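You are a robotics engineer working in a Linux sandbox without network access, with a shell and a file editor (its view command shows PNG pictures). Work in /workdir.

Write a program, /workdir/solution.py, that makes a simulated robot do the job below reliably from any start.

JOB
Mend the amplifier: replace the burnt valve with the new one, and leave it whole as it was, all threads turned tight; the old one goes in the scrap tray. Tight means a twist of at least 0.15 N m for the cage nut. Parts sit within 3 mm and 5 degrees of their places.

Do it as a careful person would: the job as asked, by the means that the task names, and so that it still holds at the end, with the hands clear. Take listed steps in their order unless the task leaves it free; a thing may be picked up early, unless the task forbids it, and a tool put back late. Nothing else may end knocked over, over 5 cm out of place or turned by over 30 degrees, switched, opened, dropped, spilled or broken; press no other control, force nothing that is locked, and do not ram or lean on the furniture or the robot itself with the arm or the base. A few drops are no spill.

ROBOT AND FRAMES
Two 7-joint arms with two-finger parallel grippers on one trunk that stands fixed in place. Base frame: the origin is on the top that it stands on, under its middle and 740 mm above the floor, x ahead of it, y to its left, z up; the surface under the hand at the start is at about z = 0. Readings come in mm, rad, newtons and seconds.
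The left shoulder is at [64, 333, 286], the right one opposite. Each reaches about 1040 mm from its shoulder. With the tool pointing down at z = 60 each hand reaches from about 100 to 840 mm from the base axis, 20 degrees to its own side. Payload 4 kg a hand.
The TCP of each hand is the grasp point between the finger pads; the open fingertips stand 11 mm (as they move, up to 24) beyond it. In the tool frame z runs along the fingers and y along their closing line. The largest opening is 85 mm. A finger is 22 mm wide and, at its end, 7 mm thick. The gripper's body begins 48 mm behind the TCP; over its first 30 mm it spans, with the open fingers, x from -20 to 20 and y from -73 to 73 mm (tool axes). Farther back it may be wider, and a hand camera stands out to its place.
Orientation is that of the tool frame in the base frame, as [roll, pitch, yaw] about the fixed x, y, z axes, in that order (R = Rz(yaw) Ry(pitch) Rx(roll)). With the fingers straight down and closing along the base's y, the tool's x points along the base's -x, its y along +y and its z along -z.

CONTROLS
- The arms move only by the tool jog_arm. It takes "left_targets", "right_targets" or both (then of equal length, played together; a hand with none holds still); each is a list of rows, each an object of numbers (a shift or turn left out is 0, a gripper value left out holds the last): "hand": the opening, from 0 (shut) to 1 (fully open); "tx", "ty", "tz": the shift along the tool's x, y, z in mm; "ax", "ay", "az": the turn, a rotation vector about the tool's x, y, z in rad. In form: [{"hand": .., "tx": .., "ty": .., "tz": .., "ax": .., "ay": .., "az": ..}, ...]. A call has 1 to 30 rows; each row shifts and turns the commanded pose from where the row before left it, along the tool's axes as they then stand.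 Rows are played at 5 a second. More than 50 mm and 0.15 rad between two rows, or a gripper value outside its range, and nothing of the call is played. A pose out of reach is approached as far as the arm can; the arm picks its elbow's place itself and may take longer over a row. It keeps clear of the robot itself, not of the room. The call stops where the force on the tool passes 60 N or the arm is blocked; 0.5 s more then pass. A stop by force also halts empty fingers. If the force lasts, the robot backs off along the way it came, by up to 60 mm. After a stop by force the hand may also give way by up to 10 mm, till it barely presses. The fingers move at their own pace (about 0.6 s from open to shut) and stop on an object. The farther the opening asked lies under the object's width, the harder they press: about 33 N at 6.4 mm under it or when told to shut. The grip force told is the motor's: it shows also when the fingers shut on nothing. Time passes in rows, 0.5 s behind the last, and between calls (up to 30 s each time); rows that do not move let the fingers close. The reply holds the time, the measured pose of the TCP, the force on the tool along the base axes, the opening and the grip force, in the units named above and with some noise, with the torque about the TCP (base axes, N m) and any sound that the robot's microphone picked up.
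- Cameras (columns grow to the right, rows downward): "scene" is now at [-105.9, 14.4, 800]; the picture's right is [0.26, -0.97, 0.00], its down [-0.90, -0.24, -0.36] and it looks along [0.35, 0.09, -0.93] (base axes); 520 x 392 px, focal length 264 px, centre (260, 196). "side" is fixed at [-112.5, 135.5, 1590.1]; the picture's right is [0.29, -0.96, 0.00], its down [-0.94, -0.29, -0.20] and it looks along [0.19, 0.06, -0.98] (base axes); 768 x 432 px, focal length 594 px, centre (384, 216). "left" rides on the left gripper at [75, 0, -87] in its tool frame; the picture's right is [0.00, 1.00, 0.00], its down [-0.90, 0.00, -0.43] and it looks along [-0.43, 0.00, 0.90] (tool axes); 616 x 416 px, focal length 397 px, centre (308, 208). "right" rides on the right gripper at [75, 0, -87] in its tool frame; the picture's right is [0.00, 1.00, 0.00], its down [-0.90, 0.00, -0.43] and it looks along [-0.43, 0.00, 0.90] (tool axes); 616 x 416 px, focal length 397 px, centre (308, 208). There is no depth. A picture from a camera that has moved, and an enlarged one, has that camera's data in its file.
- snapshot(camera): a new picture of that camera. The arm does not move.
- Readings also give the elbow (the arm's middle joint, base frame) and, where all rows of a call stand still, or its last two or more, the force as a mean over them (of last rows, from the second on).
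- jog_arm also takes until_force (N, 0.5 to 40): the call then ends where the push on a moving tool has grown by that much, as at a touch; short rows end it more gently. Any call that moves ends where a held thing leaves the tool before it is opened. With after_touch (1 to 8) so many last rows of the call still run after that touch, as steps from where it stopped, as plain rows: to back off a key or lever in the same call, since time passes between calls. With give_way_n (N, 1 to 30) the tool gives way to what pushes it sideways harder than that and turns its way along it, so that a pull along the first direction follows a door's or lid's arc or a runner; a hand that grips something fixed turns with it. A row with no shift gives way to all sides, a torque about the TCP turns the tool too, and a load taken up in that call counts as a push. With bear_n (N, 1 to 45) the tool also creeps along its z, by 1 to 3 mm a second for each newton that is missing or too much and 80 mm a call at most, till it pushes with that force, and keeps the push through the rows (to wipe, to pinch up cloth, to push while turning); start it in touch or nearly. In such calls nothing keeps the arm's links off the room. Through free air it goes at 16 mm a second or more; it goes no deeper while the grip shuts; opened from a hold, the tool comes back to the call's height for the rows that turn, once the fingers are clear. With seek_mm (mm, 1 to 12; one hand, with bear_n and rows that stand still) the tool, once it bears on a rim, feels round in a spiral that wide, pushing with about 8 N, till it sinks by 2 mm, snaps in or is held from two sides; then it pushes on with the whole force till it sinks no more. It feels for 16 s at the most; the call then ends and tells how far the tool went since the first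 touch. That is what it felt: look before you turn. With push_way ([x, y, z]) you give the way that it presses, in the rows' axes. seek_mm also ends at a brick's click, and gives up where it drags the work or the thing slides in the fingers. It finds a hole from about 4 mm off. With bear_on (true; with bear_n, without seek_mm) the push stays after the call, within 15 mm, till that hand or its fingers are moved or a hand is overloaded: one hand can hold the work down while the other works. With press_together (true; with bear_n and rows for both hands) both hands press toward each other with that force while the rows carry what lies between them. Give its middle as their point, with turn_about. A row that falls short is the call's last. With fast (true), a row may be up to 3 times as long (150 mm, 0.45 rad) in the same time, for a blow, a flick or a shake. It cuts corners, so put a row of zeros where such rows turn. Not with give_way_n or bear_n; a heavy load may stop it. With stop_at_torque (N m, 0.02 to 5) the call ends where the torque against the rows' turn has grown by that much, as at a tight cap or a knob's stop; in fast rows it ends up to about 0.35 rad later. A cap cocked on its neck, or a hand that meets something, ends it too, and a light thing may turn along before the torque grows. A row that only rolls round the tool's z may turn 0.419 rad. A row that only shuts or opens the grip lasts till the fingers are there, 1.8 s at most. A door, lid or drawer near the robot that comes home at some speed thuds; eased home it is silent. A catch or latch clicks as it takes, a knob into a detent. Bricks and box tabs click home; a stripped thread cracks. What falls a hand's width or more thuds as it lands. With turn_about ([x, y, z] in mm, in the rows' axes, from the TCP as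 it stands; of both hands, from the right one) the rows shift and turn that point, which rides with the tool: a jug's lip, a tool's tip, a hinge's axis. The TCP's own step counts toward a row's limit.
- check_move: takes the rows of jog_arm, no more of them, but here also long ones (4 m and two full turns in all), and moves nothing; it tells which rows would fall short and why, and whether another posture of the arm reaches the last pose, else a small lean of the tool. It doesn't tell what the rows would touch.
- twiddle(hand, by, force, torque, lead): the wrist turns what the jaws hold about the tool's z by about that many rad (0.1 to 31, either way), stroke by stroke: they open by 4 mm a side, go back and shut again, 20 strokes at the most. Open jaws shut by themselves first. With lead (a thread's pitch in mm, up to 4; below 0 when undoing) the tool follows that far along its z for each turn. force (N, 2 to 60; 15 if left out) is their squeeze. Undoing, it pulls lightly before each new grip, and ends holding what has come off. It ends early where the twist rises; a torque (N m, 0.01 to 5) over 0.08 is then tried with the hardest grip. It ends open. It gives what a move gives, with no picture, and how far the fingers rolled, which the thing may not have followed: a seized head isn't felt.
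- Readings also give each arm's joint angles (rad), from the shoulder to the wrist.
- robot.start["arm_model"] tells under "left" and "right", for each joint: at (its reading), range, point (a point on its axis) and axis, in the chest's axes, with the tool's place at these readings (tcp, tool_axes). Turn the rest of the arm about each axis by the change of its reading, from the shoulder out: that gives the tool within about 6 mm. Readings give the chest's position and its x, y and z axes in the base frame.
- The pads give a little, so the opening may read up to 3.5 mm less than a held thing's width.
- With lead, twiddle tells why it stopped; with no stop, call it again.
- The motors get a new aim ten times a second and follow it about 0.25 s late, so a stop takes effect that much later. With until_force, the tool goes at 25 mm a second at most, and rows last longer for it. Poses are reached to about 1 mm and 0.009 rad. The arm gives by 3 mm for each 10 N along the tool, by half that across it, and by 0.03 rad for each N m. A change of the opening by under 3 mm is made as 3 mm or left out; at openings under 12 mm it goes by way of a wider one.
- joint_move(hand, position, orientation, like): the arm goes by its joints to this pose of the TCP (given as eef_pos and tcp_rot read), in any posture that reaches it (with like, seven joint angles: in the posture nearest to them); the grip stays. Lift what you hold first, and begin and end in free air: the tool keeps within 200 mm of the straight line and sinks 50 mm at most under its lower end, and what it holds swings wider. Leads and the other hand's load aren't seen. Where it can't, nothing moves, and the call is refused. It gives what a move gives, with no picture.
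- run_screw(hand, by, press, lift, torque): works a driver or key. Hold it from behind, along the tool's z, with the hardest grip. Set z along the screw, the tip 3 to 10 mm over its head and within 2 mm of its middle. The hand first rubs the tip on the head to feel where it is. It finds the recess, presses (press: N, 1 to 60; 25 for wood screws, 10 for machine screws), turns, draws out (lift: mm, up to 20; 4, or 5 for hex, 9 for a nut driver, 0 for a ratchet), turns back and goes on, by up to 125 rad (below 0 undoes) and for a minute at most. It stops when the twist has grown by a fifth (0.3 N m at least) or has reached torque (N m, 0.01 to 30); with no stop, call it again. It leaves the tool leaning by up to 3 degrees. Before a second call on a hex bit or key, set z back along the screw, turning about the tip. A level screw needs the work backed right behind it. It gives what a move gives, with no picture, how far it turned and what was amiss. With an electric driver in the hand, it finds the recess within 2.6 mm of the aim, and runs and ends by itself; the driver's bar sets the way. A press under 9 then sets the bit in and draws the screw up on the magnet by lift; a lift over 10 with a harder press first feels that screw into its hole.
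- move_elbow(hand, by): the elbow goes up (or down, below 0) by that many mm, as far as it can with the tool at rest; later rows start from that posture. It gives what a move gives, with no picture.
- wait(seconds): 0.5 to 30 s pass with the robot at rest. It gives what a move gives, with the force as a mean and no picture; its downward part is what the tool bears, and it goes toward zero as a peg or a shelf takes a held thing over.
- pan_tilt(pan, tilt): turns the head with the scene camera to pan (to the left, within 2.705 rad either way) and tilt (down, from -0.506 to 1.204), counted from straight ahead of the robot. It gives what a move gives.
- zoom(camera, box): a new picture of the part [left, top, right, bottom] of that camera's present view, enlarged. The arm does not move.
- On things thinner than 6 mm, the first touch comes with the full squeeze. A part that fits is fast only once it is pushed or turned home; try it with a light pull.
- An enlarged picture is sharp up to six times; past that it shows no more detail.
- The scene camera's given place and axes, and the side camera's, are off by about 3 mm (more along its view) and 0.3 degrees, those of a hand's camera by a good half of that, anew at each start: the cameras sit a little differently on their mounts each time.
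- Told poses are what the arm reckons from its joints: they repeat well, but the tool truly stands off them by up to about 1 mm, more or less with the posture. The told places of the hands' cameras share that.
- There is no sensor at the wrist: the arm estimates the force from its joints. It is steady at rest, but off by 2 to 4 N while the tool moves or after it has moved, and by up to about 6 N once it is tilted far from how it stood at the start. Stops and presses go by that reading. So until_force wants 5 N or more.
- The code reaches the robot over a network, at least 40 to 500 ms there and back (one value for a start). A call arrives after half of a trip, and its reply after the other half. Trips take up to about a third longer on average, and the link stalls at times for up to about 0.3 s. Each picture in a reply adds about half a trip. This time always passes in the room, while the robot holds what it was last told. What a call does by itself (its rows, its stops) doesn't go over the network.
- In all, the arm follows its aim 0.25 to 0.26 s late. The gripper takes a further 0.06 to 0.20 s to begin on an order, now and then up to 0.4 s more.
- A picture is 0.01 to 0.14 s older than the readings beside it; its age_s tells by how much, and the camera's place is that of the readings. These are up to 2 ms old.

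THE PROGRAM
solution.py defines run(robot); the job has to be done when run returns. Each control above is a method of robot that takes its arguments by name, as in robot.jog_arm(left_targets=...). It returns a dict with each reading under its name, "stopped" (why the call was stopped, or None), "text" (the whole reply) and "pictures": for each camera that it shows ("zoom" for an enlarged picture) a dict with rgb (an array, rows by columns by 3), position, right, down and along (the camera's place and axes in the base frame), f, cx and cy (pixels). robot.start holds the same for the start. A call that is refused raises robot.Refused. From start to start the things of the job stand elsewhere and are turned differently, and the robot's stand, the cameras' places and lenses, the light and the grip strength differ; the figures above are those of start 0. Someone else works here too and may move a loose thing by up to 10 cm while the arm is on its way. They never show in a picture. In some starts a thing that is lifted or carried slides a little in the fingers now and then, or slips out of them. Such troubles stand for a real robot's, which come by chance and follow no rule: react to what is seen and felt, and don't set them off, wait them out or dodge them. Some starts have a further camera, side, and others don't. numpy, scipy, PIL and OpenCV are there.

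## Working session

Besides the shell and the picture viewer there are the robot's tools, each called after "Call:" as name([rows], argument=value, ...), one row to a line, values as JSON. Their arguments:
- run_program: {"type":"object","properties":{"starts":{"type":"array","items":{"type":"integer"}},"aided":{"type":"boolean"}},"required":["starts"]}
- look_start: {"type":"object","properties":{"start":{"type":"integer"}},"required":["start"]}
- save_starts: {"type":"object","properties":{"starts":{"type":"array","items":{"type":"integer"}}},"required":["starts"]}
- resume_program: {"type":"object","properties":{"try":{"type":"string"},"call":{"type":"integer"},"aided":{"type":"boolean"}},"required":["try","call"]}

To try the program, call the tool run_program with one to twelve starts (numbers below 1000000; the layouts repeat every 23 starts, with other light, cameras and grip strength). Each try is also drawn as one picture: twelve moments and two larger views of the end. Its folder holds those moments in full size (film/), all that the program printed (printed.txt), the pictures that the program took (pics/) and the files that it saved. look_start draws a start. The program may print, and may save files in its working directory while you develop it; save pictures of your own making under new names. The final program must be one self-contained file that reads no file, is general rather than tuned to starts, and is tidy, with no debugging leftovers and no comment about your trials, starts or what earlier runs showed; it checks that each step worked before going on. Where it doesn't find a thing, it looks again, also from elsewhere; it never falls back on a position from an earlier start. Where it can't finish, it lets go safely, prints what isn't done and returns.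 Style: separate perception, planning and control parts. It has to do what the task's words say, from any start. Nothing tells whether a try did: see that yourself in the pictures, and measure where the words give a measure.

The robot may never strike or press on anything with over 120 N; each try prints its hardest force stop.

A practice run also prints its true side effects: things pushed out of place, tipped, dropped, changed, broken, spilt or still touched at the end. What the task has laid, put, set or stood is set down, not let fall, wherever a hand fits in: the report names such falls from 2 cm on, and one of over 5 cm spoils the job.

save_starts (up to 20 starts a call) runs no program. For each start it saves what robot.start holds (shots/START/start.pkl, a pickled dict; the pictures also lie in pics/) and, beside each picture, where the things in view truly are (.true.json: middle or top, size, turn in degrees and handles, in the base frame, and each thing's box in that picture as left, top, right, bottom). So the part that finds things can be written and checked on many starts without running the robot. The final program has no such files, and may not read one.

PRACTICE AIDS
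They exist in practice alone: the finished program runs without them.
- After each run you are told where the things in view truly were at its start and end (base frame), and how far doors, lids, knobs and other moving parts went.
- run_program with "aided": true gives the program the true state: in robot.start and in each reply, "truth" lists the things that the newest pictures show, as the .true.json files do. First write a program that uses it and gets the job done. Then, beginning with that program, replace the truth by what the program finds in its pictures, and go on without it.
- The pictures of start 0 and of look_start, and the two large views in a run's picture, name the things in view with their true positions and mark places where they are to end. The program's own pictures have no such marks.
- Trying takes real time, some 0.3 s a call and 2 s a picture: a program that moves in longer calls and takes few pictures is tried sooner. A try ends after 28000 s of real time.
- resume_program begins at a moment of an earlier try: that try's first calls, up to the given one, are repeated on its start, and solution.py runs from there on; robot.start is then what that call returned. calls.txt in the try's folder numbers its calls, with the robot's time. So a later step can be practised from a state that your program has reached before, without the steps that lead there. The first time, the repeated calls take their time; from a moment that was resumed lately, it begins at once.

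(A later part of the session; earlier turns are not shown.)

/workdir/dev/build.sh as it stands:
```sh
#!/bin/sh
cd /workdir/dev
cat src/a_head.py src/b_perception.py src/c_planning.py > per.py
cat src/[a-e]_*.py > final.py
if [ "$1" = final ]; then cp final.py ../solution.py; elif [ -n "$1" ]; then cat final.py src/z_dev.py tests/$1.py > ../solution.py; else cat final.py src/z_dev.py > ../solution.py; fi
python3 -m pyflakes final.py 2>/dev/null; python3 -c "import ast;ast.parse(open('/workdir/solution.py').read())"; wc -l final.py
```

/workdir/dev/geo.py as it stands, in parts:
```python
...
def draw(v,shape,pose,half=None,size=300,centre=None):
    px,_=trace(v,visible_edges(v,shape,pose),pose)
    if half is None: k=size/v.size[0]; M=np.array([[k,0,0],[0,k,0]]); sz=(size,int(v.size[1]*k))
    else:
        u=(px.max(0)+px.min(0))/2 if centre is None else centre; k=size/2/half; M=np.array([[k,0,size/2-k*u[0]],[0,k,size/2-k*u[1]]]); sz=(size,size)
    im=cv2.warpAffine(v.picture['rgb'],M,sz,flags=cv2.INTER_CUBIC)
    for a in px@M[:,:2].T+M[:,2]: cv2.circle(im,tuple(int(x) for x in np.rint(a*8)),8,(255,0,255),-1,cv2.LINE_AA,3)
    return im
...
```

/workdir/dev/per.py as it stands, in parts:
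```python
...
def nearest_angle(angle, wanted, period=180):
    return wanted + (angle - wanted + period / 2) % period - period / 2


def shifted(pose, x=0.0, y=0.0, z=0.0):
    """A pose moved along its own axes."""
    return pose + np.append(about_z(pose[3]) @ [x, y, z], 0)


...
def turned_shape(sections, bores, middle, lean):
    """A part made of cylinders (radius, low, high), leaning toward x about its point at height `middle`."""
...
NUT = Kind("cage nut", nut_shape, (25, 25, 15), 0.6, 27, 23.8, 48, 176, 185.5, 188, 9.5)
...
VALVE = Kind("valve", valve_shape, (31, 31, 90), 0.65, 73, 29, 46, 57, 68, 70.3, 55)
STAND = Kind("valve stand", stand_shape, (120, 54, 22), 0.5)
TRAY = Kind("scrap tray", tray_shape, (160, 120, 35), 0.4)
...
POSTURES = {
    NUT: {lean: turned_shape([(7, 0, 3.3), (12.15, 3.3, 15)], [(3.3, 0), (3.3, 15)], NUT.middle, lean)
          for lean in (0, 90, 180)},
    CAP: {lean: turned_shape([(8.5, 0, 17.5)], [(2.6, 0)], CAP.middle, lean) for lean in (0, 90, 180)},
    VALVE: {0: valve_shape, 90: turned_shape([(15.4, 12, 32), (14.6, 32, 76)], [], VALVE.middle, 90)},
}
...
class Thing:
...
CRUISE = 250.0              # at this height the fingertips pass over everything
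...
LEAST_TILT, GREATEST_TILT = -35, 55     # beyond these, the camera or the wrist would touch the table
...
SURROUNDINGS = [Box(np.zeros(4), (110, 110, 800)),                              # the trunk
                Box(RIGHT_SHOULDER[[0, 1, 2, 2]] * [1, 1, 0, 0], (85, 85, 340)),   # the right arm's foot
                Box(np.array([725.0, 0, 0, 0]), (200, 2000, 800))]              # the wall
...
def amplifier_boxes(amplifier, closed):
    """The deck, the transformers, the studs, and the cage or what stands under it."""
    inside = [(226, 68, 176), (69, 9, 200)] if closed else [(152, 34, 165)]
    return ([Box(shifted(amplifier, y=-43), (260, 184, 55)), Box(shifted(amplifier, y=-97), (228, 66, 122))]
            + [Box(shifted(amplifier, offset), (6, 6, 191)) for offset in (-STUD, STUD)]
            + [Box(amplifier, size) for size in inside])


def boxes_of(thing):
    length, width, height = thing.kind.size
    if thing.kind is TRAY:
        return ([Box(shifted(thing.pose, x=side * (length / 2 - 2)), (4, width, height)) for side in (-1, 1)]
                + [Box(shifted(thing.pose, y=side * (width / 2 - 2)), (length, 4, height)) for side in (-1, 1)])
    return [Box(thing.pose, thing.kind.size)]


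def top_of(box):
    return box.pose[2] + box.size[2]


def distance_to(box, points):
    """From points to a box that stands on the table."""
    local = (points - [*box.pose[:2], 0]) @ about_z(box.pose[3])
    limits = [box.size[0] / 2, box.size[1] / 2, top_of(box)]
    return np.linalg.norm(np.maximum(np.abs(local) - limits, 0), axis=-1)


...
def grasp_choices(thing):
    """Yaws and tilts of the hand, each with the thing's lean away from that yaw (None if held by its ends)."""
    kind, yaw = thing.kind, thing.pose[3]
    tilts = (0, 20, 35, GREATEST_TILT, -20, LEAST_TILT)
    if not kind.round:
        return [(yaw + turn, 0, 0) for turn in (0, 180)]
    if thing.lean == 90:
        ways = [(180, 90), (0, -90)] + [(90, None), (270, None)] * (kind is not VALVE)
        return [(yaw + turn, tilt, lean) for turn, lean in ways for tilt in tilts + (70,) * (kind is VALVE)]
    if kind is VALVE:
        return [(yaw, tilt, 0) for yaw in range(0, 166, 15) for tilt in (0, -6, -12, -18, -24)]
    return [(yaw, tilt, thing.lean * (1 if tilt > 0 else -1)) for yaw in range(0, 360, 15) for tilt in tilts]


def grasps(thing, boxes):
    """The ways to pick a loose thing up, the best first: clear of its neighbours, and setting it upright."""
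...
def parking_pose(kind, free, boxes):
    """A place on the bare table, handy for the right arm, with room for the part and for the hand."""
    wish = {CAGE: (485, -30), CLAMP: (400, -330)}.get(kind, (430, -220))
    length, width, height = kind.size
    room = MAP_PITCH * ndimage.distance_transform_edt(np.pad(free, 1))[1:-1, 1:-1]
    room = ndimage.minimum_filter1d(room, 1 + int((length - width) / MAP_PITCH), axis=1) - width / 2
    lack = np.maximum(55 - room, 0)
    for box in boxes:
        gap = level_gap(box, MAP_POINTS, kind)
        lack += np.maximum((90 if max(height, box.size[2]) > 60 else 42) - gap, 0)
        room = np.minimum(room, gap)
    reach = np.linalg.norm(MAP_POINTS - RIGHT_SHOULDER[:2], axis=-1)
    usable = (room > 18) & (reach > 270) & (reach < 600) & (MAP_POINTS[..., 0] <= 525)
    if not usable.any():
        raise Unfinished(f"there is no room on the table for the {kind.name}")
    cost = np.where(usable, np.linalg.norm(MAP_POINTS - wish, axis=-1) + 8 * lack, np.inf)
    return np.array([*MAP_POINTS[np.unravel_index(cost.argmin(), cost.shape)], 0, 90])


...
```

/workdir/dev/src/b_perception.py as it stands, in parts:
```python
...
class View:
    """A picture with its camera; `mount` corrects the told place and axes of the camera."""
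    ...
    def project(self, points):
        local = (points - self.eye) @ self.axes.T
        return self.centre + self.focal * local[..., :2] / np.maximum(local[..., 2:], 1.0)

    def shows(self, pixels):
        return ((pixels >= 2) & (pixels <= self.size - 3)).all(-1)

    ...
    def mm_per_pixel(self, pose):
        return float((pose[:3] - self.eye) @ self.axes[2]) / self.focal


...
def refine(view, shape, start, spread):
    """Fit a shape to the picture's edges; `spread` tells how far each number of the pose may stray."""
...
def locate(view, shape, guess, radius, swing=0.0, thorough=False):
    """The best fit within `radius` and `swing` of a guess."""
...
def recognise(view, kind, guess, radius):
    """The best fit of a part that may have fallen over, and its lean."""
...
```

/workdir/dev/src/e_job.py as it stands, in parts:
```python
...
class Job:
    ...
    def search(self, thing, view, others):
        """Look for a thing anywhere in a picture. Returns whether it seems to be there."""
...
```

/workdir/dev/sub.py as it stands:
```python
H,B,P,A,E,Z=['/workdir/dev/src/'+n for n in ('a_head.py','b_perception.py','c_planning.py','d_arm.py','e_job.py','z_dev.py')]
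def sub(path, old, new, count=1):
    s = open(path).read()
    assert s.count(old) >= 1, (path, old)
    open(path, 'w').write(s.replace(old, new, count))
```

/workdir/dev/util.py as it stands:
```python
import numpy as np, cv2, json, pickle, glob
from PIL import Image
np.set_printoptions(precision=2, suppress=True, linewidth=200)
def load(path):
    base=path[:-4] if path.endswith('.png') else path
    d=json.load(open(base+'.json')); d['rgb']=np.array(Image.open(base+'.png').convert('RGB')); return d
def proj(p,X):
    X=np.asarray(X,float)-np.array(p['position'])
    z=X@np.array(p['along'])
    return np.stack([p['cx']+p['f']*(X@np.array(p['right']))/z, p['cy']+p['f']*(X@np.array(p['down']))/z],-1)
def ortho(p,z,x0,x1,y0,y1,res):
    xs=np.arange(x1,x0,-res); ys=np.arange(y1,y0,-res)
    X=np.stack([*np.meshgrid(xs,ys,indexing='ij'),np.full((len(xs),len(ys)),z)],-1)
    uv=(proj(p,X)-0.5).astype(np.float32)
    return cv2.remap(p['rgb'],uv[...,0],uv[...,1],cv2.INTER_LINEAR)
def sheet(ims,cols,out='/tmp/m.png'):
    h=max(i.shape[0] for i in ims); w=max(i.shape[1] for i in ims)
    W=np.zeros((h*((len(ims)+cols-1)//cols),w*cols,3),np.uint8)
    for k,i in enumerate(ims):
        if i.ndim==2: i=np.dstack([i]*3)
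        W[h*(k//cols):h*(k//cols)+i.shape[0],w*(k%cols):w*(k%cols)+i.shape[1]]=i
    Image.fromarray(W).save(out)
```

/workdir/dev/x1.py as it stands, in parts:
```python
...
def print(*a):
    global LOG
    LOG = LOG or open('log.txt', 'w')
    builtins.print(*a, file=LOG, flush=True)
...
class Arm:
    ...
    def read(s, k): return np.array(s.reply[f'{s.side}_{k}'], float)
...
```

Call:
run_program(starts=[0,1,2,3,4,5], aided=true)

```text
start 0: the program crashed; ended at 178 s after 60 calls; force stops 0; side effects: amp nut1 is still touched; picture: runs/031_start0/film.png
truly, at the start (base frame, mm): amplifier chassis middle [186.0, 109.0, 94.0], turned -88.0 degrees; valve cage middle [143.0, 107.0, 128.0], turned -88.0 degrees; new valve middle [175.0, -76.0, 55.0], turned -180.0 degrees; cage nut middle [139.0, 203.0, 184.0], turned -88.0 degrees; cage nut middle [146.0, 11.0, 184.0], turned -88.0 degrees; scrap tray top [30.0, -151.0, 2.0], turned -95.0 degrees
truly, at the end (base frame, mm): amplifier chassis middle [186.0, 109.0, 94.0], turned -88.0 degrees; valve cage middle [143.0, 107.0, 128.0], turned -88.0 degrees; new valve middle [175.0, -76.0, 55.0], turned -180.0 degrees; cage nut middle [139.0, 203.0, 184.0], turned -88.0 degrees; cage nut middle [145.0, 11.0, 509.0], turned 105.0 degrees; scrap tray top [30.0, -151.0, 2.0], turned -95.0 degrees; amplifier leaflet middle [426.0, 497.0, 133.0], turned -105.0 degrees
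Traceback (most recent call last):
  File "solution.py", line 1633, in run
    try: _run(_Robot(robot))
         ~~~~^^^^^^^^^^^^^^^
  File "solution.py", line 1660, in _test
    for part in job.parts[:count]: job.take_off(part)
                                   ~~~~~~~~~~~~^^^^^^
  File "solution.py", line 1619, in g
    try: r = f(*a, **k)
             ~^^^^^^^^^
  File "solution.py", line 1362, in take_off
    self.deliver(part, self.set_down)
    ~~~~~~~~~~~~^^^^^^^^^^^^^^^^^^^^^
  File "solution.py", line 1308, in deliver
    if put_down(thing):
       ~~~~~~~~^^^^^^^
  File "solution.py", line 1619, in g
    try: r = f(*a, **k)
             ~^^^^^^^^^
  File "solution.py", line 1272, in set_down
    self.carry(thing.spot[:3] + [0, 0, 30], yaw)
    ~~~~~~~~~~^^^^^^^^^^^^^^^^^^^^^^^^^^^^^^^^^^
  File "solution.py", line 1185, in carry
    self.arm.move(*self.way_to_carry(foot, yaw), step=25)
    ~~~~~~~~~~~~~^^^^^^^^^^^^^^^^^^^^^^^^^^^^^^^^^^^^^^^^
  File "solution.py", line 882, in move
    self.jog(rows[first:first + 30])
    ~~~~~~~~^^^^^^^^^^^^^^^^^^^^^^^^
  File "solution.py", line 848, in jog
    raise Unfinished(f"the {self.side} arm did not get through: {stopped or 'out of reach'}")
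<run_path>.Unfinished: the right arm did not get through: out of reach

start 1: the program ran to its end; ended at 655 s after 334 calls; force stops 0; side effects: none; picture: runs/031_start1/film.png
truly, at the start (base frame, mm): amplifier chassis middle [240.0, 167.0, 94.0], turned -93.0 degrees; valve cage middle [197.0, 170.0, 128.0], turned -93.0 degrees; new valve middle [244.0, -89.0, 55.0], turned -171.0 degrees; cage nut middle [203.0, 266.0, 184.0], turned -93.0 degrees; cage nut middle [192.0, 74.0, 184.0], turned -93.0 degrees; burnt valve middle [196.0, 142.0, 102.0], turned -93.0 degrees; scrap tray top [56.0, -156.0, 2.0], turned -108.0 degrees; valve stand middle [249.0, -118.0, 11.0], turned -81.0 degrees
truly, at the end (base frame, mm): amplifier chassis middle [240.0, 167.0, 94.0], turned -93.0 degrees; valve cage middle [197.0, 170.0, 128.0], turned -93.0 degrees; good valve middle [199.0, 198.0, 102.0], turned -93.0 degrees; new valve middle [244.0, -89.0, 55.0], turned -170.0 degrees; cage nut middle [203.0, 266.0, 184.0], turned -93.0 degrees; cage nut middle [475.0, -249.0, 8.0], turned -72.0 degrees; burnt valve middle [196.0, 142.0, 102.0], turned -93.0 degrees; scrap tray top [56.0, -156.0, 2.0], turned -108.0 degrees; valve stand middle [249.0, -119.0, 11.0], turned -80.0 degrees; scrap tray middle [56.0, -156.0, 18.0], turned -108.0 degrees
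ok 1
ok 2
ok 3
ok 4

start 2: the program crashed; ended at 158 s after 58 calls; force stops 0; side effects: amp nut1 is still touched; picture: runs/031_start2/film.png
truly, at the start (base frame, mm): amplifier chassis middle [229.0, 157.0, 94.0], turned -97.0 degrees; valve cage middle [186.0, 162.0, 128.0], turned -97.0 degrees; new valve middle [313.0, -66.0, 55.0], turned 156.0 degrees; cage nut middle [197.0, 257.0, 184.0], turned -97.0 degrees; cage nut middle [175.0, 67.0, 184.0], turned -97.0 degrees; scrap tray top [137.0, -133.0, 2.0], turned -67.0 degrees; valve stand middle [301.0, -93.0, 11.0], turned -114.0 degrees
truly, at the end (base frame, mm): amplifier chassis middle [229.0, 157.0, 94.0], turned -97.0 degrees; valve cage middle [186.0, 162.0, 128.0], turned -97.0 degrees; new valve middle [313.0, -66.0, 55.0], turned 156.0 degrees; cage nut middle [197.0, 257.0, 184.0], turned -97.0 degrees; cage nut middle [176.0, 67.0, 496.0], turned 102.0 degrees; scrap tray top [137.0, -133.0, 2.0], turned -67.0 degrees; amplifier leaflet middle [490.0, 528.0, 133.0], turned -91.0 degrees
Traceback (most recent call last):
  File "solution.py", line 1633, in run
    try: _run(_Robot(robot))
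         ~~~~^^^^^^^^^^^^^^^
  File "solution.py", line 1660, in _test
    for part in job.parts[:count]: job.take_off(part)
                                   ~~~~~~~~~~~~^^^^^^
  File "solution.py", line 1619, in g
    try: r = f(*a, **k)
             ~^^^^^^^^^
  File "solution.py", line 1362, in take_off
    self.deliver(part, self.set_down)
    ~~~~~~~~~~~~^^^^^^^^^^^^^^^^^^^^^
  File "solution.py", line 1308, in deliver
    if put_down(thing):
       ~~~~~~~~^^^^^^^
  File "solution.py", line 1619, in g
    try: r = f(*a, **k)
             ~^^^^^^^^^
  File "solution.py", line 1272, in set_down
    self.carry(thing.spot[:3] + [0, 0, 30], yaw)
    ~~~~~~~~~~^^^^^^^^^^^^^^^^^^^^^^^^^^^^^^^^^^
  File "solution.py", line 1185, in carry
    self.arm.move(*self.way_to_carry(foot, yaw), step=25)
    ~~~~~~~~~~~~~^^^^^^^^^^^^^^^^^^^^^^^^^^^^^^^^^^^^^^^^
  File "solution.py", line 882, in move
    self.jog(rows[first:first + 30])
    ~~~~~~~~^^^^^^^^^^^^^^^^^^^^^^^^
  File "solution.py", line 848, in jog
    raise Unfinished(f"the {self.side} arm did not get through: {stopped or 'out of reach'}")
<run_path>.Unfinished: the right arm did not get through: out of reach

start 3: the program crashed; ended at 198 s after 57 calls; force stops 0; side effects: amp nut1 is still touched; picture: runs/031_start3/film.png
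truly, at the start (base frame, mm): amplifier chassis middle [219.0, 158.0, 94.0], turned -91.0 degrees; valve cage middle [176.0, 158.0, 128.0], turned -91.0 degrees; good valve middle [176.0, 186.0, 102.0], turned -91.0 degrees; new valve middle [317.0, -95.0, 55.0], turned -150.0 degrees; cage nut middle [177.0, 254.0, 184.0], turned -91.0 degrees; cage nut middle [174.0, 62.0, 184.0], turned -91.0 degrees; burnt valve middle [175.0, 130.0, 102.0], turned -91.0 degrees; scrap tray top [154.0, -98.0, 2.0], turned -108.0 degrees
truly, at the end (base frame, mm): amplifier chassis middle [219.0, 158.0, 94.0], turned -91.0 degrees; valve cage middle [176.0, 158.0, 128.0], turned -91.0 degrees; good valve middle [176.0, 186.0, 102.0], turned -91.0 degrees; new valve middle [317.0, -95.0, 55.0], turned -150.0 degrees; cage nut middle [177.0, 254.0, 184.0], turned -91.0 degrees; cage nut middle [174.0, 62.0, 498.0], turned 104.0 degrees; burnt valve middle [175.0, 130.0, 102.0], turned -91.0 degrees; scrap tray top [154.0, -98.0, 2.0], turned -108.0 degrees
Traceback (most recent call last):
  File "solution.py", line 1633, in run
    try: _run(_Robot(robot))
         ~~~~^^^^^^^^^^^^^^^
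  File "solution.py", line 1660, in _test
    for part in job.parts[:count]: job.take_off(part)
                                   ~~~~~~~~~~~~^^^^^^
  File "solution.py", line 1619, in g
    try: r = f(*a, **k)
             ~^^^^^^^^^
  File "solution.py", line 1362, in take_off
    self.deliver(part, self.set_down)
    ~~~~~~~~~~~~^^^^^^^^^^^^^^^^^^^^^
  File "solution.py", line 1308, in deliver
    if put_down(thing):
       ~~~~~~~~^^^^^^^
  File "solution.py", line 1619, in g
    try: r = f(*a, **k)
             ~^^^^^^^^^
  File "solution.py", line 1272, in set_down
    self.carry(thing.spot[:3] + [0, 0, 30], yaw)
    ~~~~~~~~~~^^^^^^^^^^^^^^^^^^^^^^^^^^^^^^^^^^
  File "solution.py", line 1185, in carry
    self.arm.move(*self.way_to_carry(foot, yaw), step=25)
    ~~~~~~~~~~~~~^^^^^^^^^^^^^^^^^^^^^^^^^^^^^^^^^^^^^^^^
  File "solution.py", line 882, in move
    self.jog(rows[first:first + 30])
    ~~~~~~~~^^^^^^^^^^^^^^^^^^^^^^^^
  File "solution.py", line 848, in jog
    raise Unfinished(f"the {self.side} arm did not get through: {stopped or 'out of reach'}")
<run_path>.Unfinished: the right arm did not get through: out of reach

start 4: the program ran to its end; ended at 470 s after 243 calls; force stops 0; side effects: none; picture: runs/031_start4/film.png
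truly, at the start (base frame, mm): amplifier chassis middle [236.0, 142.0, 94.0], turned -86.0 degrees; valve cage middle [193.0, 139.0, 128.0], turned -86.0 degrees; good valve middle [191.0, 167.0, 102.0], turned -86.0 degrees; new valve middle [208.0, -51.0, 55.0], turned -142.0 degrees; cage nut middle [186.0, 235.0, 184.0], turned -86.0 degrees; cage nut middle [200.0, 43.0, 184.0], turned -86.0 degrees; burnt valve middle [195.0, 111.0, 102.0], turned -86.0 degrees; scrap tray top [40.0, -165.0, 2.0], turned -66.0 degrees; amplifier leaflet middle [479.0, 481.0, 133.0], turned -89.0 degrees; valve stand middle [226.0, -74.0, 11.0], turned -52.0 degrees
truly, at the end (base frame, mm): amplifier chassis middle [236.0, 142.0, 94.0], turned -86.0 degrees; valve cage middle [193.0, 139.0, 128.0], turned -86.0 degrees; good valve middle [191.0, 167.0, 102.0], turned -86.0 degrees; new valve middle [208.0, -51.0, 55.0], turned -142.0 degrees; cage nut middle [186.0, 235.0, 184.0], turned -86.0 degrees; cage nut middle [476.0, -249.0, 8.0], turned 57.0 degrees; burnt valve middle [195.0, 111.0, 102.0], turned -86.0 degrees; scrap tray top [40.0, -165.0, 2.0], turned -66.0 degrees; valve stand middle [226.0, -74.0, 11.0], turned -52.0 degrees; scrap tray middle [40.0, -165.0, 18.0], turned -66.0 degrees; amplifier leaflet middle [479.0, 481.0, 133.0], turned -89.0 degrees
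ok 1
ok 2
ok 3
ok 4

start 5: the program ran to its end; ended at 613 s after 267 calls; force stops 0; side effects: none; picture: runs/031_start5/film.png
truly, at the start (base frame, mm): amplifier chassis middle [249.0, 149.0, 94.0], turned -102.0 degrees; valve cage middle [207.0, 158.0, 128.0], turned -102.0 degrees; new valve middle [260.0, -56.0, 55.0], turned -159.0 degrees; cage nut middle [227.0, 252.0, 184.0], turned -102.0 degrees; cage nut middle [187.0, 64.0, 184.0], turned -102.0 degrees; scrap tray top [72.0, -178.0, 2.0], turned -101.0 degrees; valve stand middle [270.0, -84.0, 11.0], turned -69.0 degrees; amplifier leaflet middle [500.0, 464.0, 133.0], turned -91.0 degrees
truly, at the end (base frame, mm): amplifier chassis middle [249.0, 149.0, 94.0], turned -102.0 degrees; valve cage middle [207.0, 158.0, 128.0], turned -102.0 degrees; new valve middle [260.0, -56.0, 55.0], turned -159.0 degrees; cage nut middle [227.0, 252.0, 184.0], turned -102.0 degrees; cage nut middle [243.0, 2.0, 8.0], turned -36.0 degrees; scrap tray top [72.0, -178.0, 2.0], turned -101.0 degrees; valve stand middle [270.0, -84.0, 11.0], turned -69.0 degrees; scrap tray middle [72.0, -178.0, 18.0], turned -101.0 degrees
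ok 1
ok 2
FAILED 3 the cage nut lies where the hand cannot get at it [{'name': 'cage nut', 'centre': [227.0, 252.0, 184.0], 'size': [25.0, 24.0, 15.0], 'yaw': -102.0, 'tilt': 0, 'foot_top_z': [176.0, 191.0]}, {'name': 'cage nut', 'centre': [243.0, 2.0, 8.0], 'size': [25.0, 24.0, 15.0], 'yaw': -36.0, 'tilt': 0, 'foot_top_z': [0.0, 15.0]}]
```

```bash
cd /workdir && for s in 1 4 5; do echo "== $s"; grep -E "TEST|RET reach_for|RET look_at|RET search|CALL set_right|RAISE|RET take_hold" runs/031_start$s/log.txt | cut -c1-110 | awk '{printf "%s | ", $0} /TEST ok/{print ""}' | sed -E 's/RET //g; s/held=[^|]*//g; s/ +/ /g'; done; echo; grep -n "TEST drop" runs/031_start5/log.txt | tail -1
```

```text
== 1
look_at True | take_hold True | take_hold True | look_at True | reach_for Grasp[90. 0. 23.8 0. 0. 12. ] | take_hold True | TEST drop cage nut at [ 394. -100.5] foot 40.00000000000001 tilt 35 | look_at False | search True | look_at True | reach_for Grasp[90. 0. 23.8 0. 0. 12. ] | look_at False | search True | look_at True | reach_for Grasp[90. 0. 23.8 0. 0. 12. ] | take_hold True | TEST ok | 
look_at True | reach_for Grasp[90. 0. 23.8 0. 0. 12. ] | take_hold True | TEST drop cage nut at [335.2 -76.6] foot 70.30000175991205 tilt 0 | look_at False | search True | look_at True | reach_for Grasp[75. 0. 23.8 0. 0. 11.6] | take_hold True | TEST ok | 
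look_at True | reach_for Grasp[90. 0. 23.8 0. 0. 12. ] | take_hold True | TEST drop cage nut at [279. -13.3] foot 139.00000199367764 tilt 0 | look_at False | search True | look_at True | reach_for Grasp[135. 0. 23.8 0. 0. 10.7] | take_hold True | TEST ok | 
look_at True | reach_for Grasp[90. 0. 23.8 0. 0. 12. ] | take_hold True | TEST drop cage nut at [ 347.5 -101. ] foot 47.7000032127363 tilt 35 | look_at False | search False | search True | look_at False | search False | search False | search False | search True | look_at True | reach_for Grasp[ 8.3 0. 15. 0. 90. -8.5] | take_hold True | CALL set_right (<cage nut [359.5 -20.8 0. 90.8] lean=90>, <cage nut [359.5 -20.8 0. 90.8] lean=90>, Gr | look_at True | reach_for Grasp[ 74.9 55. 23.8 -35. 0. 0. ] | take_hold True | CALL set_right (<cage nut [ 474. -247.3 -0. 255.3] lean=0>, <cage nut [ 474. -247.3 -0. 255.3] lean= | look_at True | reach_for Grasp[90. 0. 23.8 0. 0. 12. ] | take_hold True | TEST ok | 
== 4
look_at True | take_hold True | take_hold True | look_at True | reach_for Grasp[90. 0. 23.8 0. 0. 12. ] | take_hold True | TEST drop cage nut at [ 373. -212.9] foot 40.00000000000001 tilt 35 | look_at False | search True | look_at True | reach_for Grasp[90. 0. 23.8 0. 0. 12. ] | take_hold True | TEST ok | 
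look_at True | reach_for Grasp[90. 0. 23.8 0. 0. 12. ] | take_hold True | TEST drop cage nut at [ 423.5 -165.8] foot 40.00000000000001 tilt 0 | look_at False | search True | look_at True | reach_for Grasp[90. 0. 23.8 0. 0. 12. ] | take_hold True | TEST ok | 
look_at True | reach_for Grasp[90. 0. 23.8 0. 0. 12. ] | take_hold True | TEST drop cage nut at [350.5 -72.4] foot 70.50122431847508 tilt 0 | look_at False | search True | look_at True | reach_for Grasp[60. 0. 23.8 0. 0. 11.1] | take_hold True | TEST ok | 
look_at True | reach_for Grasp[90. 0. 23.8 0. 0. 12. ] | take_hold True | TEST drop cage nut at [ 359.6 -143.7] foot 40.0 tilt 50 | look_at False | search True | look_at True | reach_for Grasp[90. 0. 23.8 0. 0. 12. ] | take_hold True | TEST ok | 
== 5
look_at True | take_hold True | take_hold True | look_at True | reach_for Grasp[90. 0. 23.8 0. 0. 12. ] | take_hold True | TEST drop cage nut at [ 420.7 -237.3] foot 39.99999999999999 tilt 50 | look_at False | search True | look_at False | search False | search False | search True | look_at True | reach_for Grasp[ 94.1 -35. 23.8 55. 0. -1.6] | take_hold True | CALL set_right (<cage nut [ 415.8 -191.6 0. 95.4] lean=0>, <cage nut [ 415.8 -191.6 0. 95.4] lean= | look_at True | reach_for Grasp[90. 0. 23.8 0. 0. 12. ] | take_hold True | TEST ok | 
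look_at True | reach_for Grasp[90. 0. 23.8 0. 0. 12. ] | take_hold True | TEST drop cage nut at [ 477.8 -262.4] foot 39.99999999999999 tilt 35 | look_at False | search True | look_at True | reach_for Grasp[92.9 0. 15. 0. 90. -6.1] | take_hold True | CALL set_right (<cage nut [ 500.8 -190. -0. 4.8] lean=90>, <cage nut [ 500.8 -190. -0. 4.8] lean | look_at True | reach_for Grasp[ 91. 55. 23.8 -35. 0. 0.5] | take_hold True | CALL set_right (<cage nut [ 475.6 -248.3 0. 270.6] lean=0>, <cage nut [ 475.6 -248.3 0. 270.6] lean= | look_at True | reach_for Grasp[90. 0. 23.8 0. 0. 12. ] | take_hold True | TEST ok | 
look_at True | reach_for Grasp[90. 0. 23.8 0. 0. 12. ] | take_hold True | TEST drop cage nut at [241.2 2.7] foot 147.7000021345688 tilt 0 | look_at False | search True | look_at True | RAISE reach_for Unfinished the cage nut lies where the hand cannot get at it | RAISE pick_up Unfinished the cage nut lies where the hand cannot get at it | RAISE take_off Unfinished the cage nut lies where the hand cannot get at it | TEST failed | 
531:TEST drop cage nut at [241.2   2.7] foot 147.7000021345688 tilt 0
```

View /workdir/runs/031_start5/film.png

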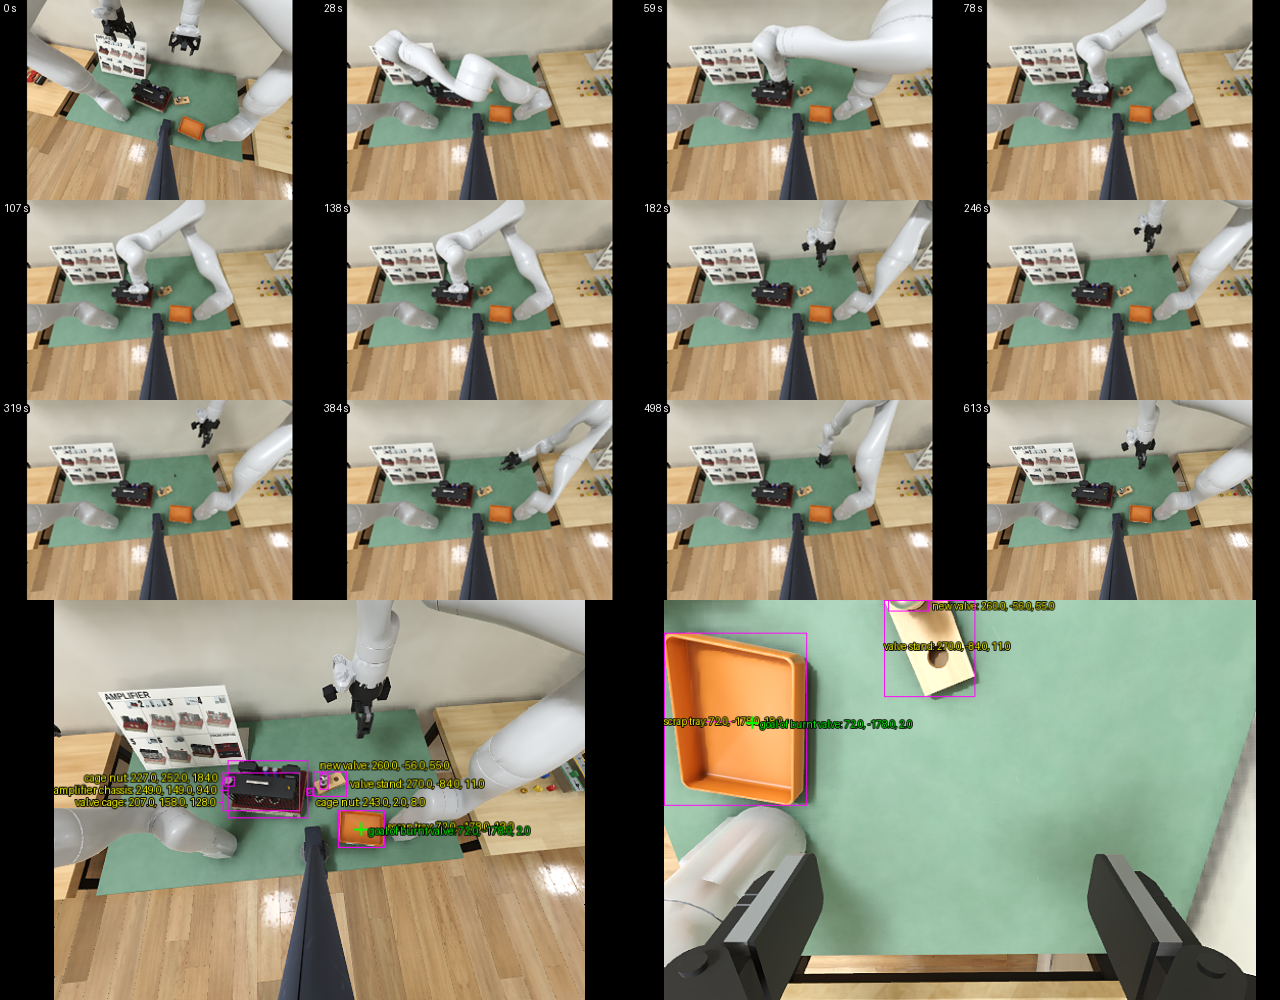

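```bash
cd /workdir && for r in 025_start37 026_start24 027_start35 027_start33 027_start32 027_start36; do echo "== $r"; grep -B5 -m1 "held thing left" runs/$r/log.txt | grep '#' | sed -E 's/ F=.* w=/ w=/; s/ q=\[[^]]*\]//; s/ +/ /g' | cut -c1-130 | tail -3; done
cat > dev/t23.py <<'EOF'
from util import *
from per import *
import per, sys
from multiprocessing import Pool
def layout(s):
    T={}
    for f in glob.glob(f'../shots/{s}/pics/*.true.json')+glob.glob(f'../shots/{s}/*.true.json'):
        d=json.load(open(f)); d=d if isinstance(d,list) else d.get('things',d)
        for t in d:
            if 'centre' in t: T[t['name']]=t
    return T
def one(s):
    T=layout(s)
    if not all(k in T for k in ('valve cage','valve stand','new valve','scrap tray')): return None
    P=lambda n,z=0: np.array([*T[n]['centre'][:2],z,nearest_angle(T[n]['yaw'],90)])
    amp=P('valve cage'); boxes=SURROUNDINGS+amplifier_boxes(amp,True)+boxes_of(Thing(STAND,P('valve stand')))+boxes_of(Thing(VALVE,P('new valve',10)))+boxes_of(Thing(TRAY,P('scrap tray')))
    rng=np.random.default_rng(s); out=[]
    for lean in (0,90):
        for band in ((143,150),(150,165),(165,200),(200,300)):
            ok=n=0
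            while n<8:
                p=shifted(amp,-rng.uniform(*band),rng.uniform(-130,40)); p[3]=rng.uniform(0,360)
                if min(distance_to(b,p[:3]) for b in boxes)<12.5: continue
                n+=1; ok+=bool(grasps(Thing(NUT,p,lean),boxes))
            out.append(ok/n)
    return out
if __name__=='__main__':
    R=[r for r in Pool(8).map(one,range(23)) if r]; print(len(R),np.mean(R,0))
EOF
cd dev; nproc; time python3 t23.py
```

```text
== 025_start37
 #57 [149.1] jog_arm 1 p=[153.1 47.5 210.2] w=24.0 g=40.8 
 #58 [151.1] jog_arm 7['until_force'] p=[153.5 47.6 223. ] w=24.0 g=41.2 
 #59 [154.2] jog_arm 19 p=[ 486.1 -270.4 231.2] w=0.0 g=34.0 stopped in row 13 (right hand): the held thing left the tool; the com
== 026_start24
 #55 [166.8] jog_arm 1 p=[192.8 73.9 210.1] w=24.0 g=39.3 
 #56 [169.0] jog_arm 8['until_force'] p=[192.6 74.3 224. ] w=24.0 g=39.8 
 #57 [170.4] jog_arm 19 p=[258.1 -3.9 250.2] w=0.0 g=32.9 stopped in row 4 (right hand): the held thing left the tool; the command
== 027_start35
 #58 [160.3] jog_arm 1 p=[162.8 -27.5 209.3] w=24.0 g=39.8 
 #59 [162.6] jog_arm 8['until_force'] p=[162.6 -28.2 223.6] w=24.0 g=39.1 
 #60 [164.2] jog_arm 19 p=[ 278.5 -116. 250.6] w=0.0 g=29.4 stopped in row 6 (right hand): the held thing left the tool; the comma
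== 027_start33
 #414 [873.3] jog_arm 1 p=[ 480.6 -268.2 27.1] w=23.7 g=42.5 
 #415 snapshot {'camera': 'right'} pic 79
 #416 [875.2] jog_arm 5 p=[ 480.6 -267.9 57.3] w=0.0 g=34.4 stopped in row 5 (right hand): the held thing left the tool; the comma
== 027_start32
 #431 snapshot {'camera': 'right'} pic 79
 #432 [841.6] jog_arm 5 p=[ 480.7 -269.4 57.3] w=23.4 g=42.6 
 #433 [843.8] jog_arm 18 p=[ 375.4 -168.6 250.3] w=0.0 g=33.6 stopped in row 9 (right hand): the held thing left the tool; the com
== 027_start36
 #340 [624.5] jog_arm 1 p=[485.4 -27.4 149.9] w=8.8 g=41.0 
 #341 snapshot {'camera': 'right'} pic 62
 #342 [626.2] jog_arm 5 p=[486. -27.9 180.8] w=0.0 g=30.4 stopped in row 5 (right hand): the held thing left the tool; the command
2
1 [0.38 0.88 1.   1.   0.25 0.75 0.62 0.75]
real	0m2.346s
user	0m2.398s
sys	0m0.114s
```

```bash
cd /workdir/dev && ls ../shots/3 ../shots/3/pics | head -20; python3 - <<'EOF'
import glob,json
f=glob.glob('/workdir/shots/3/**/*.true.json',recursive=True); print(f)
for g in f:
    d=json.load(open(g)); print([t['name'] for t in (d if isinstance(d,list) else d['things'])])
EOF
cat t6.py | head -20
```

```text
../shots/3:
pics
start.pkl

../shots/3/pics:
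000_left.json
000_left.png
000_left.true.json
000_right.json
000_right.png
000_right.true.json
000_scene.json
000_scene.png
000_scene.true.json
000_side.json
000_side.png
000_side.true.json
['/workdir/shots/3/pics/000_side.true.json', '/workdir/shots/3/pics/000_scene.true.json', '/workdir/shots/3/pics/000_right.true.json', '/workdir/shots/3/pics/000_left.true.json']
['amplifier chassis', 'valve cage', 'good valve', 'new valve', 'cage nut', 'cage nut', 'burnt valve', 'scrap tray']
['amplifier chassis', 'valve cage', 'good valve', 'new valve', 'cage nut', 'cage nut', 'burnt valve', 'scrap tray']
['amplifier chassis', 'valve cage', 'good valve', 'new valve', 'cage nut', 'cage nut', 'burnt valve', 'scrap tray']
['amplifier chassis', 'valve cage', 'good valve', 'new valve', 'cage nut', 'cage nut', 'burnt valve', 'scrap tray']
from geo import *
import os
S=[]
for f in sorted(glob.glob('../runs/02[24]_start*/s001_survey.png')):
    p=load(f); v=View(p); v.p=p; v.tcp=np.zeros(3); S.append(v)
for k in range(23):
    st=pickle.load(open(f'../shots/{k}/start.pkl','rb')); p=dict(st['pictures']['scene'])
    t=json.load(open(glob.glob(f'../shots/{k}/pics/*scene.true.json')[0])); p['truth']=t if isinstance(t,list) else t['things']
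    v=View(p); v.p=p; v.tcp=np.zeros(3); S.append(v)
if __name__=='__main__':
  out={}
  for v in S:
    def col(name,P):
        c=v.sample(v.project(np.array(P,float))[None])[0]; l=np.log(c+10); out.setdefault(name,[]).append(np.median(np.c_[l[:,0]-l[:,1],l[:,1]-l[:,2],c.mean(1)],0))
    def at(t,P): return np.array(P)@about_z(t['yaw']).T+[*t['centre'][:2],0]
    t=truth(v,'scrap tray')
    if t: col('tray',at(t,[(a,b,2) for a in(-30,0,30) for b in (-15,15)]))
    t=truth(v,'valve stand')
    if t: col('stand',at(t,[(a,b,22) for a in(50,10,0) for b in (-20,20)]))
    t=truth(v,'valve cage')
```

```bash
cd /workdir/dev && python3 - <<'EOF'
import glob,json,re,pickle
L={}
for d in sorted(glob.glob('../runs/02[4-7]_start*')+glob.glob('../runs/031_start*')):
    s=int(re.search(r'start(\d+)',d).group(1))%23
    for f in sorted(glob.glob(d+'/s00*.json')):
        for t in json.load(open(f)).get('truth',[]):
            if 'centre' in t: L.setdefault(s,{}).setdefault(t['name'],t)
for s in range(23):
    for f in glob.glob(f'../shots/{s}/pics/*.true.json'):
        d=json.load(open(f))
        for t in (d if isinstance(d,list) else d['things']):
            if 'centre' in t: L.setdefault(s,{}).setdefault(t['name'],t)
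pickle.dump(L,open('layouts.pkl','wb'))
print([s for s in L if all(k in L[s] for k in ('valve cage','valve stand','new valve','scrap tray'))])
EOF
python3 - <<'EOF'
s=open('t23.py').read()
a=s.index('def layout'); b=s.index('def one')
s=s[:a]+"L=pickle.load(open('layouts.pkl','rb')); layout=lambda s:L[s]\nNOVALVE=len(sys.argv)>1\n"+s[b:]
s=s.replace("+boxes_of(Thing(VALVE,P('new valve',10)))","+boxes_of(Thing(VALVE,P('new valve',10)))*(not NOVALVE)").replace('Pool(8)','Pool(2)').replace('n<8','n<5')
open('t23.py','w').write(s)
from sub import *
sub(P,'''    for box in boxes:
        under_part''','''    for box in (box for box in boxes if top_of(box) < CRUISE):
        under_part''')
EOF
./build.sh; python3 t23.py; python3 t23.py 1
python3 - <<'EOF'
from sub import *
sub(P,'tilts = (0, 20, 35, GREATEST_TILT, -20, LEAST_TILT)','tilts = (0, 12, 25, 40, GREATEST_TILT, -12, -25, LEAST_TILT)')
EOF
./build.sh; python3 t23.py; python3 t23.py 1
```

```text
[11, 14, 16, 21, 3, 4, 5, 7, 0, 1, 2, 6, 8, 9, 10, 12, 13, 15, 17]
1554 final.py
19 [0.48 0.85 0.98 0.92 0.31 0.66 0.85 0.85]
19 [0.62 0.89 1.   0.97 0.45 0.79 0.93 0.88]
1554 final.py
19 [0.73 0.91 0.98 0.96 0.36 0.74 0.89 0.85]
19 [0.79 0.95 0.99 0.98 0.51 0.85 0.94 0.88]
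```

```bash
cd /workdir && grep -B3 -A8 "RET search True" runs/031_start1/log.txt | grep -E "REC|RET|FIT" | tail -12 | cut -c1-170; echo; grep -B3 -A8 "RET search True" runs/031_start5/log.txt | grep -E "REC|RET|FIT" | head -8 | cut -c1-170; echo; grep -n -A14 "RET reach_for" runs/031_start1/log.txt | sed -n 17,32p | sed -E 's/ q=\[[^]]*\]//' | cut -c1-190
```

```text
RET search True 
FIT locate pic53 nut_shape (12, 0) d=[-0.1 -1.5  0.   0. ] -> [200.  -47.7  -0.   -0. ] s=0.72 truth-fit=[1.  0.7 0. ] tilt 180
RET look_at True 
REC pic69 cage nut -> [ 271.8 -425.     0.   147.7] s=0.82 m=55 lean=90 truth-fit=[ 89.2 400.   -4. ] tilt 90
REC pic70 cage nut -> [ 47.6 122.6   0.  243.2] s=0.82 m=43 lean=90 truth-fit=[155.4 143.4 176. ] tilt 0
RET search True 
RET look_at False 
REC pic87 cage nut -> [273.1  39.9  55.  131.8] s=0.60 m=19 lean=90 truth-fit=[ 87.9 -64.9 -59. ] tilt 90
REC pic88 cage nut -> [359.2 -22.5   0.   99.7] s=0.79 m=46 lean=90 truth-fit=[ 1.8 -2.5 -4. ] tilt 90
RET search True 
REC pic89 cage nut -> [360.1 -23.5   0.   98.3] s=0.90 m=61 lean=90 truth-fit=[ 0.9 -1.5 -4. ] tilt 90
RET look_at True 

REC pic20 cage nut -> [ 210.2 -452.2    0.   -38.8] s=0.61 m=19 lean=90 truth-fit=[204.8 259.2  -4. ] tilt 90
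REC pic21 cage nut -> [  75.4 -536.7    0.   315.5] s=0.72 m=28 lean=90 truth-fit=[339.6 343.7  -4. ] tilt 90
RET search True 
RET look_at False 
REC pic33 cage nut -> [ 180.5 -407.9    0.   141. ] s=0.65 m=26 lean=90 truth-fit=[234.5 214.9  -4. ] tilt 90
REC pic34 cage nut -> [ 414.5 -190.2   -0.    94.5] s=0.83 m=52 lean=90 truth-fit=[ 0.5 -2.8 -4. ] tilt 90
RET search True 
REC pic35 cage nut -> [ 414.8 -190.1   -0.    94.1] s=0.87 m=57 lean=90 truth-fit=[ 0.2 -2.9 -4. ] tilt 90

187:RET reach_for Grasp[90.   0.  23.8  0.   0.  12. ] 
188-  #97 snapshot {'camera': 'right'} pic 21
189-FIT locate pic21 nut_shape (12, 0) d=[-8.  -3.8 -0.   0. ] -> [424.2 -50.5  -0.   -0. ] s=0.08 truth-fit=[40.8 74.5  0. ] tilt 180
190-  #98 [219.3] jog_arm 6 p=[432.4 -46.3 121.8] F=[-0.5 -0.1  1.2] Mz=-0.13 w=48.0 g=0.1  
191-CALL find (<cage nut [432.2 -46.7  -0.   -0. ] lean=0>)
192-CALL look_at (<cage nut [432.2 -46.7  -0.   -0. ] lean=0>, 12, ([202.4 265.3 176.   86.8], [193.6 105.6 146.   86.8], [200.7 233.4 146.   86.8]))
193-  #99 check_move {} every row is in reach
194-  #100 [221.5] jog_arm 5 p=[432.3 -46.2 116.8] F=[-0.2  0.2  0.9] Mz=0.04 w=85.2 g=0.1  
195-  #101 snapshot {'camera': 'right'} pic 22
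196-FIT locate pic22 nut_shape (12, 0) d=[ 4.3 -8.7  0.   0. ] -> [436.5 -55.4  -0.   -0. ] s=0.00 truth-fit=[28.5 79.4  0. ] tilt 180
197-  #102 snapshot {'camera': 'right'} pic 23
198-RET look_at False 
199-  #103 check_move {} every row is in reach
200-  #104 [225.5] jog_arm 8 p=[432.  -23.1 289.9] F=[0.  0.2 0.6] Mz=-0.02 w=85.2 g=0.0  
201-  #105 snapshot {'camera': 'right'} pic 24
--
```

```bash
cd /workdir/dev && cat > t24.py <<'EOF'
from geo import *
import sys
ims=[]
for f in sorted(glob.glob('../runs/031_start[145]/s*.png')):
    p=load(f)
    if p['position'][2]>700: continue
    v=View(p,np.array(p['mount']))
    for t in p['truth']:
        if t['name']!='cage nut' or t['centre'][2]>20 or t['tilt']==90: continue
        X=np.array(t['centre']); u=v.project(X); m=v.mm_per_pixel(X)
        if not (v.shows(u+16/m) and v.shows(u-16/m)) or m>0.6: continue
        g=np.array([X[0],X[1],0,0.]); r={l:locate(v,POSTURES[NUT][l],g,4,0,True) for l in (0,180)}
        print(f[8:],t['tilt'],'%.2f'%m,' '.join('%d: s=%.2f m=%d'%(l,x.support,x.merit) for l,x in r.items()), 'WRONG' if (r[0].merit>r[180].merit)!=(t['tilt']==0) else '')
        if t['tilt']==180 and len(ims)<10: ims.append(draw(v,POSTURES[NUT][180],r[180].pose,half=22/m,size=260,centre=u))
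sheet(ims,5)
EOF
python3 t24.py > /tmp/o.txt; grep -c . /tmp/o.txt; grep " 180 0" /tmp/o.txt | head -14; grep " 0 0\." /tmp/o.txt | awk 'NR%8==0'; grep -c WRONG /tmp/o.txt
```

```text
103
031_start1/s025.png 180 0.22 0: s=0.83 m=46 180: s=0.62 m=25 WRONG
031_start1/s026.png 180 0.52 0: s=0.80 m=43 180: s=0.71 m=45 
031_start1/s027.png 180 0.40 0: s=0.75 m=35 180: s=0.61 m=23 WRONG
031_start1/s028.png 180 0.32 0: s=0.59 m=13 180: s=0.62 m=25 
031_start1/s029.png 180 0.32 0: s=0.45 m=-7 180: s=0.62 m=25 
031_start1/s035.png 180 0.32 0: s=0.46 m=-5 180: s=0.60 m=21 
031_start1/s042.png 180 0.32 0: s=0.54 m=6 180: s=0.66 m=33 
031_start1/s044.png 180 0.41 0: s=0.79 m=41 180: s=0.67 m=35 WRONG
031_start1/s045.png 180 0.52 0: s=0.80 m=43 180: s=0.74 m=51 
031_start1/s046.png 180 0.40 0: s=0.76 m=37 180: s=0.65 m=31 WRONG
031_start1/s047.png 180 0.32 0: s=0.61 m=15 180: s=0.58 m=17 
031_start1/s048.png 180 0.32 0: s=0.55 m=7 180: s=0.63 m=27 
031_start1/s049.png 180 0.52 0: s=0.69 m=26 180: s=0.68 m=37 
031_start1/s052.png 180 0.23 0: s=0.56 m=9 180: s=0.56 m=13 
031_start1/s102.png 0 0.32 0: s=0.73 m=33 180: s=0.39 m=-23 
031_start4/s017.png 0 0.48 0: s=0.91 m=58 180: s=0.52 m=5 
031_start4/s027.png 0 0.40 0: s=0.75 m=35 180: s=0.46 m=-9 
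031_start4/s036.png 0 0.32 0: s=0.76 m=37 180: s=0.45 m=-11 
031_start4/s046.png 0 0.53 0: s=0.96 m=65 180: s=0.52 m=5 
031_start4/s055.png 0 0.32 0: s=0.76 m=37 180: s=0.40 m=-21 
031_start5/s012.png 0 0.41 0: s=0.94 m=63 180: s=0.45 m=-11 
031_start5/s046.png 0 0.41 0: s=0.93 m=61 180: s=0.39 m=-23 
031_start5/s068.png 0 0.32 0: s=0.90 m=57 180: s=0.34 m=-33 
9
```

View /tmp/m.png

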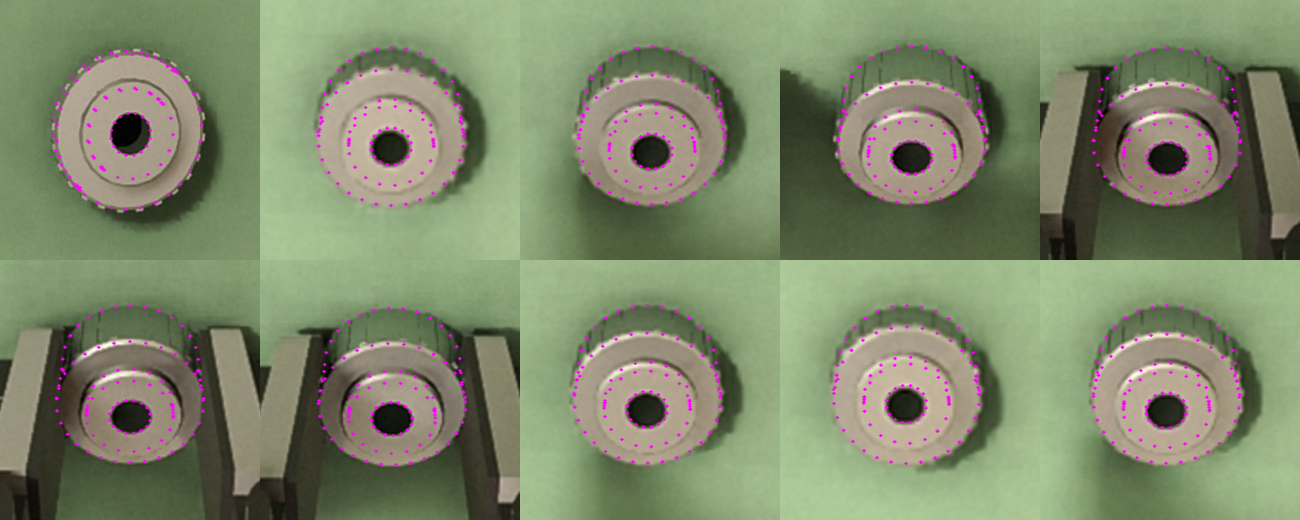

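```bash
cd /workdir/dev && cat > t25.py <<'EOF'
from geo import *
data=[]
for f in sorted(glob.glob('../runs/031_start[145]/s*.png')):
    p=load(f)
    if p['position'][2]>700: continue
    v=View(p,np.array(p['mount']))
    for t in p['truth']:
        if t['name']!='cage nut' or t['centre'][2]>20 or t['tilt']==0: continue
        X=np.array(t['centre']); u=v.project(X); m=v.mm_per_pixel(X)
        if not (v.shows(u+16/m) and v.shows(u-16/m)) or m>0.6: continue
        g=np.array([X[0],X[1],0,0.])
        if t['tilt']==180: data.append((v,locate(v,POSTURES[NUT][180],g,4,0,True).pose,180))
        else:
            fit,l=recognise(v,NUT,g,5)
            if l==90 and fit.support>0.7: data.append((v,fit.pose,90))
print(len(data),sum(d[2]==90 for d in data))
make=lambda x,l: turned_shape([(x[0],0,x[1]),(x[2],x[1],15)],[(x[3],0),(x[3],15)],9.5,l)
x=np.array([8.3,3.3,12.15,3.3])
for it in range(2):
    for i,vals in enumerate([np.arange(7.6,8.9,.2),np.arange(2.8,4.3,.2),np.arange(11.9,12.5,.1),np.arange(2.9,3.5,.1)]):
        sc=[]
        for val in vals:
            y=x.copy(); y[i]=val; sh={l:make(y,l) for l in (90,180)}; sc.append([np.mean([refine(v,sh[l],pose,[3,3,0,5*(l==90)]).support for v,pose,l in data if l==L]) for L in (90,180)])
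        sc=np.array(sc); x[i]=vals[int(np.argmax(sc.sum(1)))]
        if it: print(i,np.array(vals),sc.T)
print(x)
EOF
python3 t25.py
```

```text
49 26
0 [7.6 7.8 8.  8.2 8.4 8.6 8.8] [[0.83 0.84 0.84 0.83 0.82 0.8  0.78]
 [0.81 0.85 0.87 0.87 0.82 0.78 0.73]]
1 [2.8 3.  3.2 3.4 3.6 3.8 4.  4.2] [[0.8  0.82 0.83 0.84 0.83 0.8  0.77 0.75]
 [0.84 0.87 0.87 0.87 0.87 0.87 0.86 0.84]]
2 [11.9 12.  12.1 12.2 12.3 12.4] [[0.8  0.81 0.82 0.83 0.84 0.83]
 [0.81 0.84 0.86 0.88 0.87 0.86]]
3 [2.9 3.  3.1 3.2 3.3 3.4 3.5] [[0.81 0.82 0.82 0.83 0.84 0.84 0.83]
 [0.86 0.87 0.87 0.87 0.87 0.87 0.84]]
[ 8.   3.4 12.3  3.3]
```

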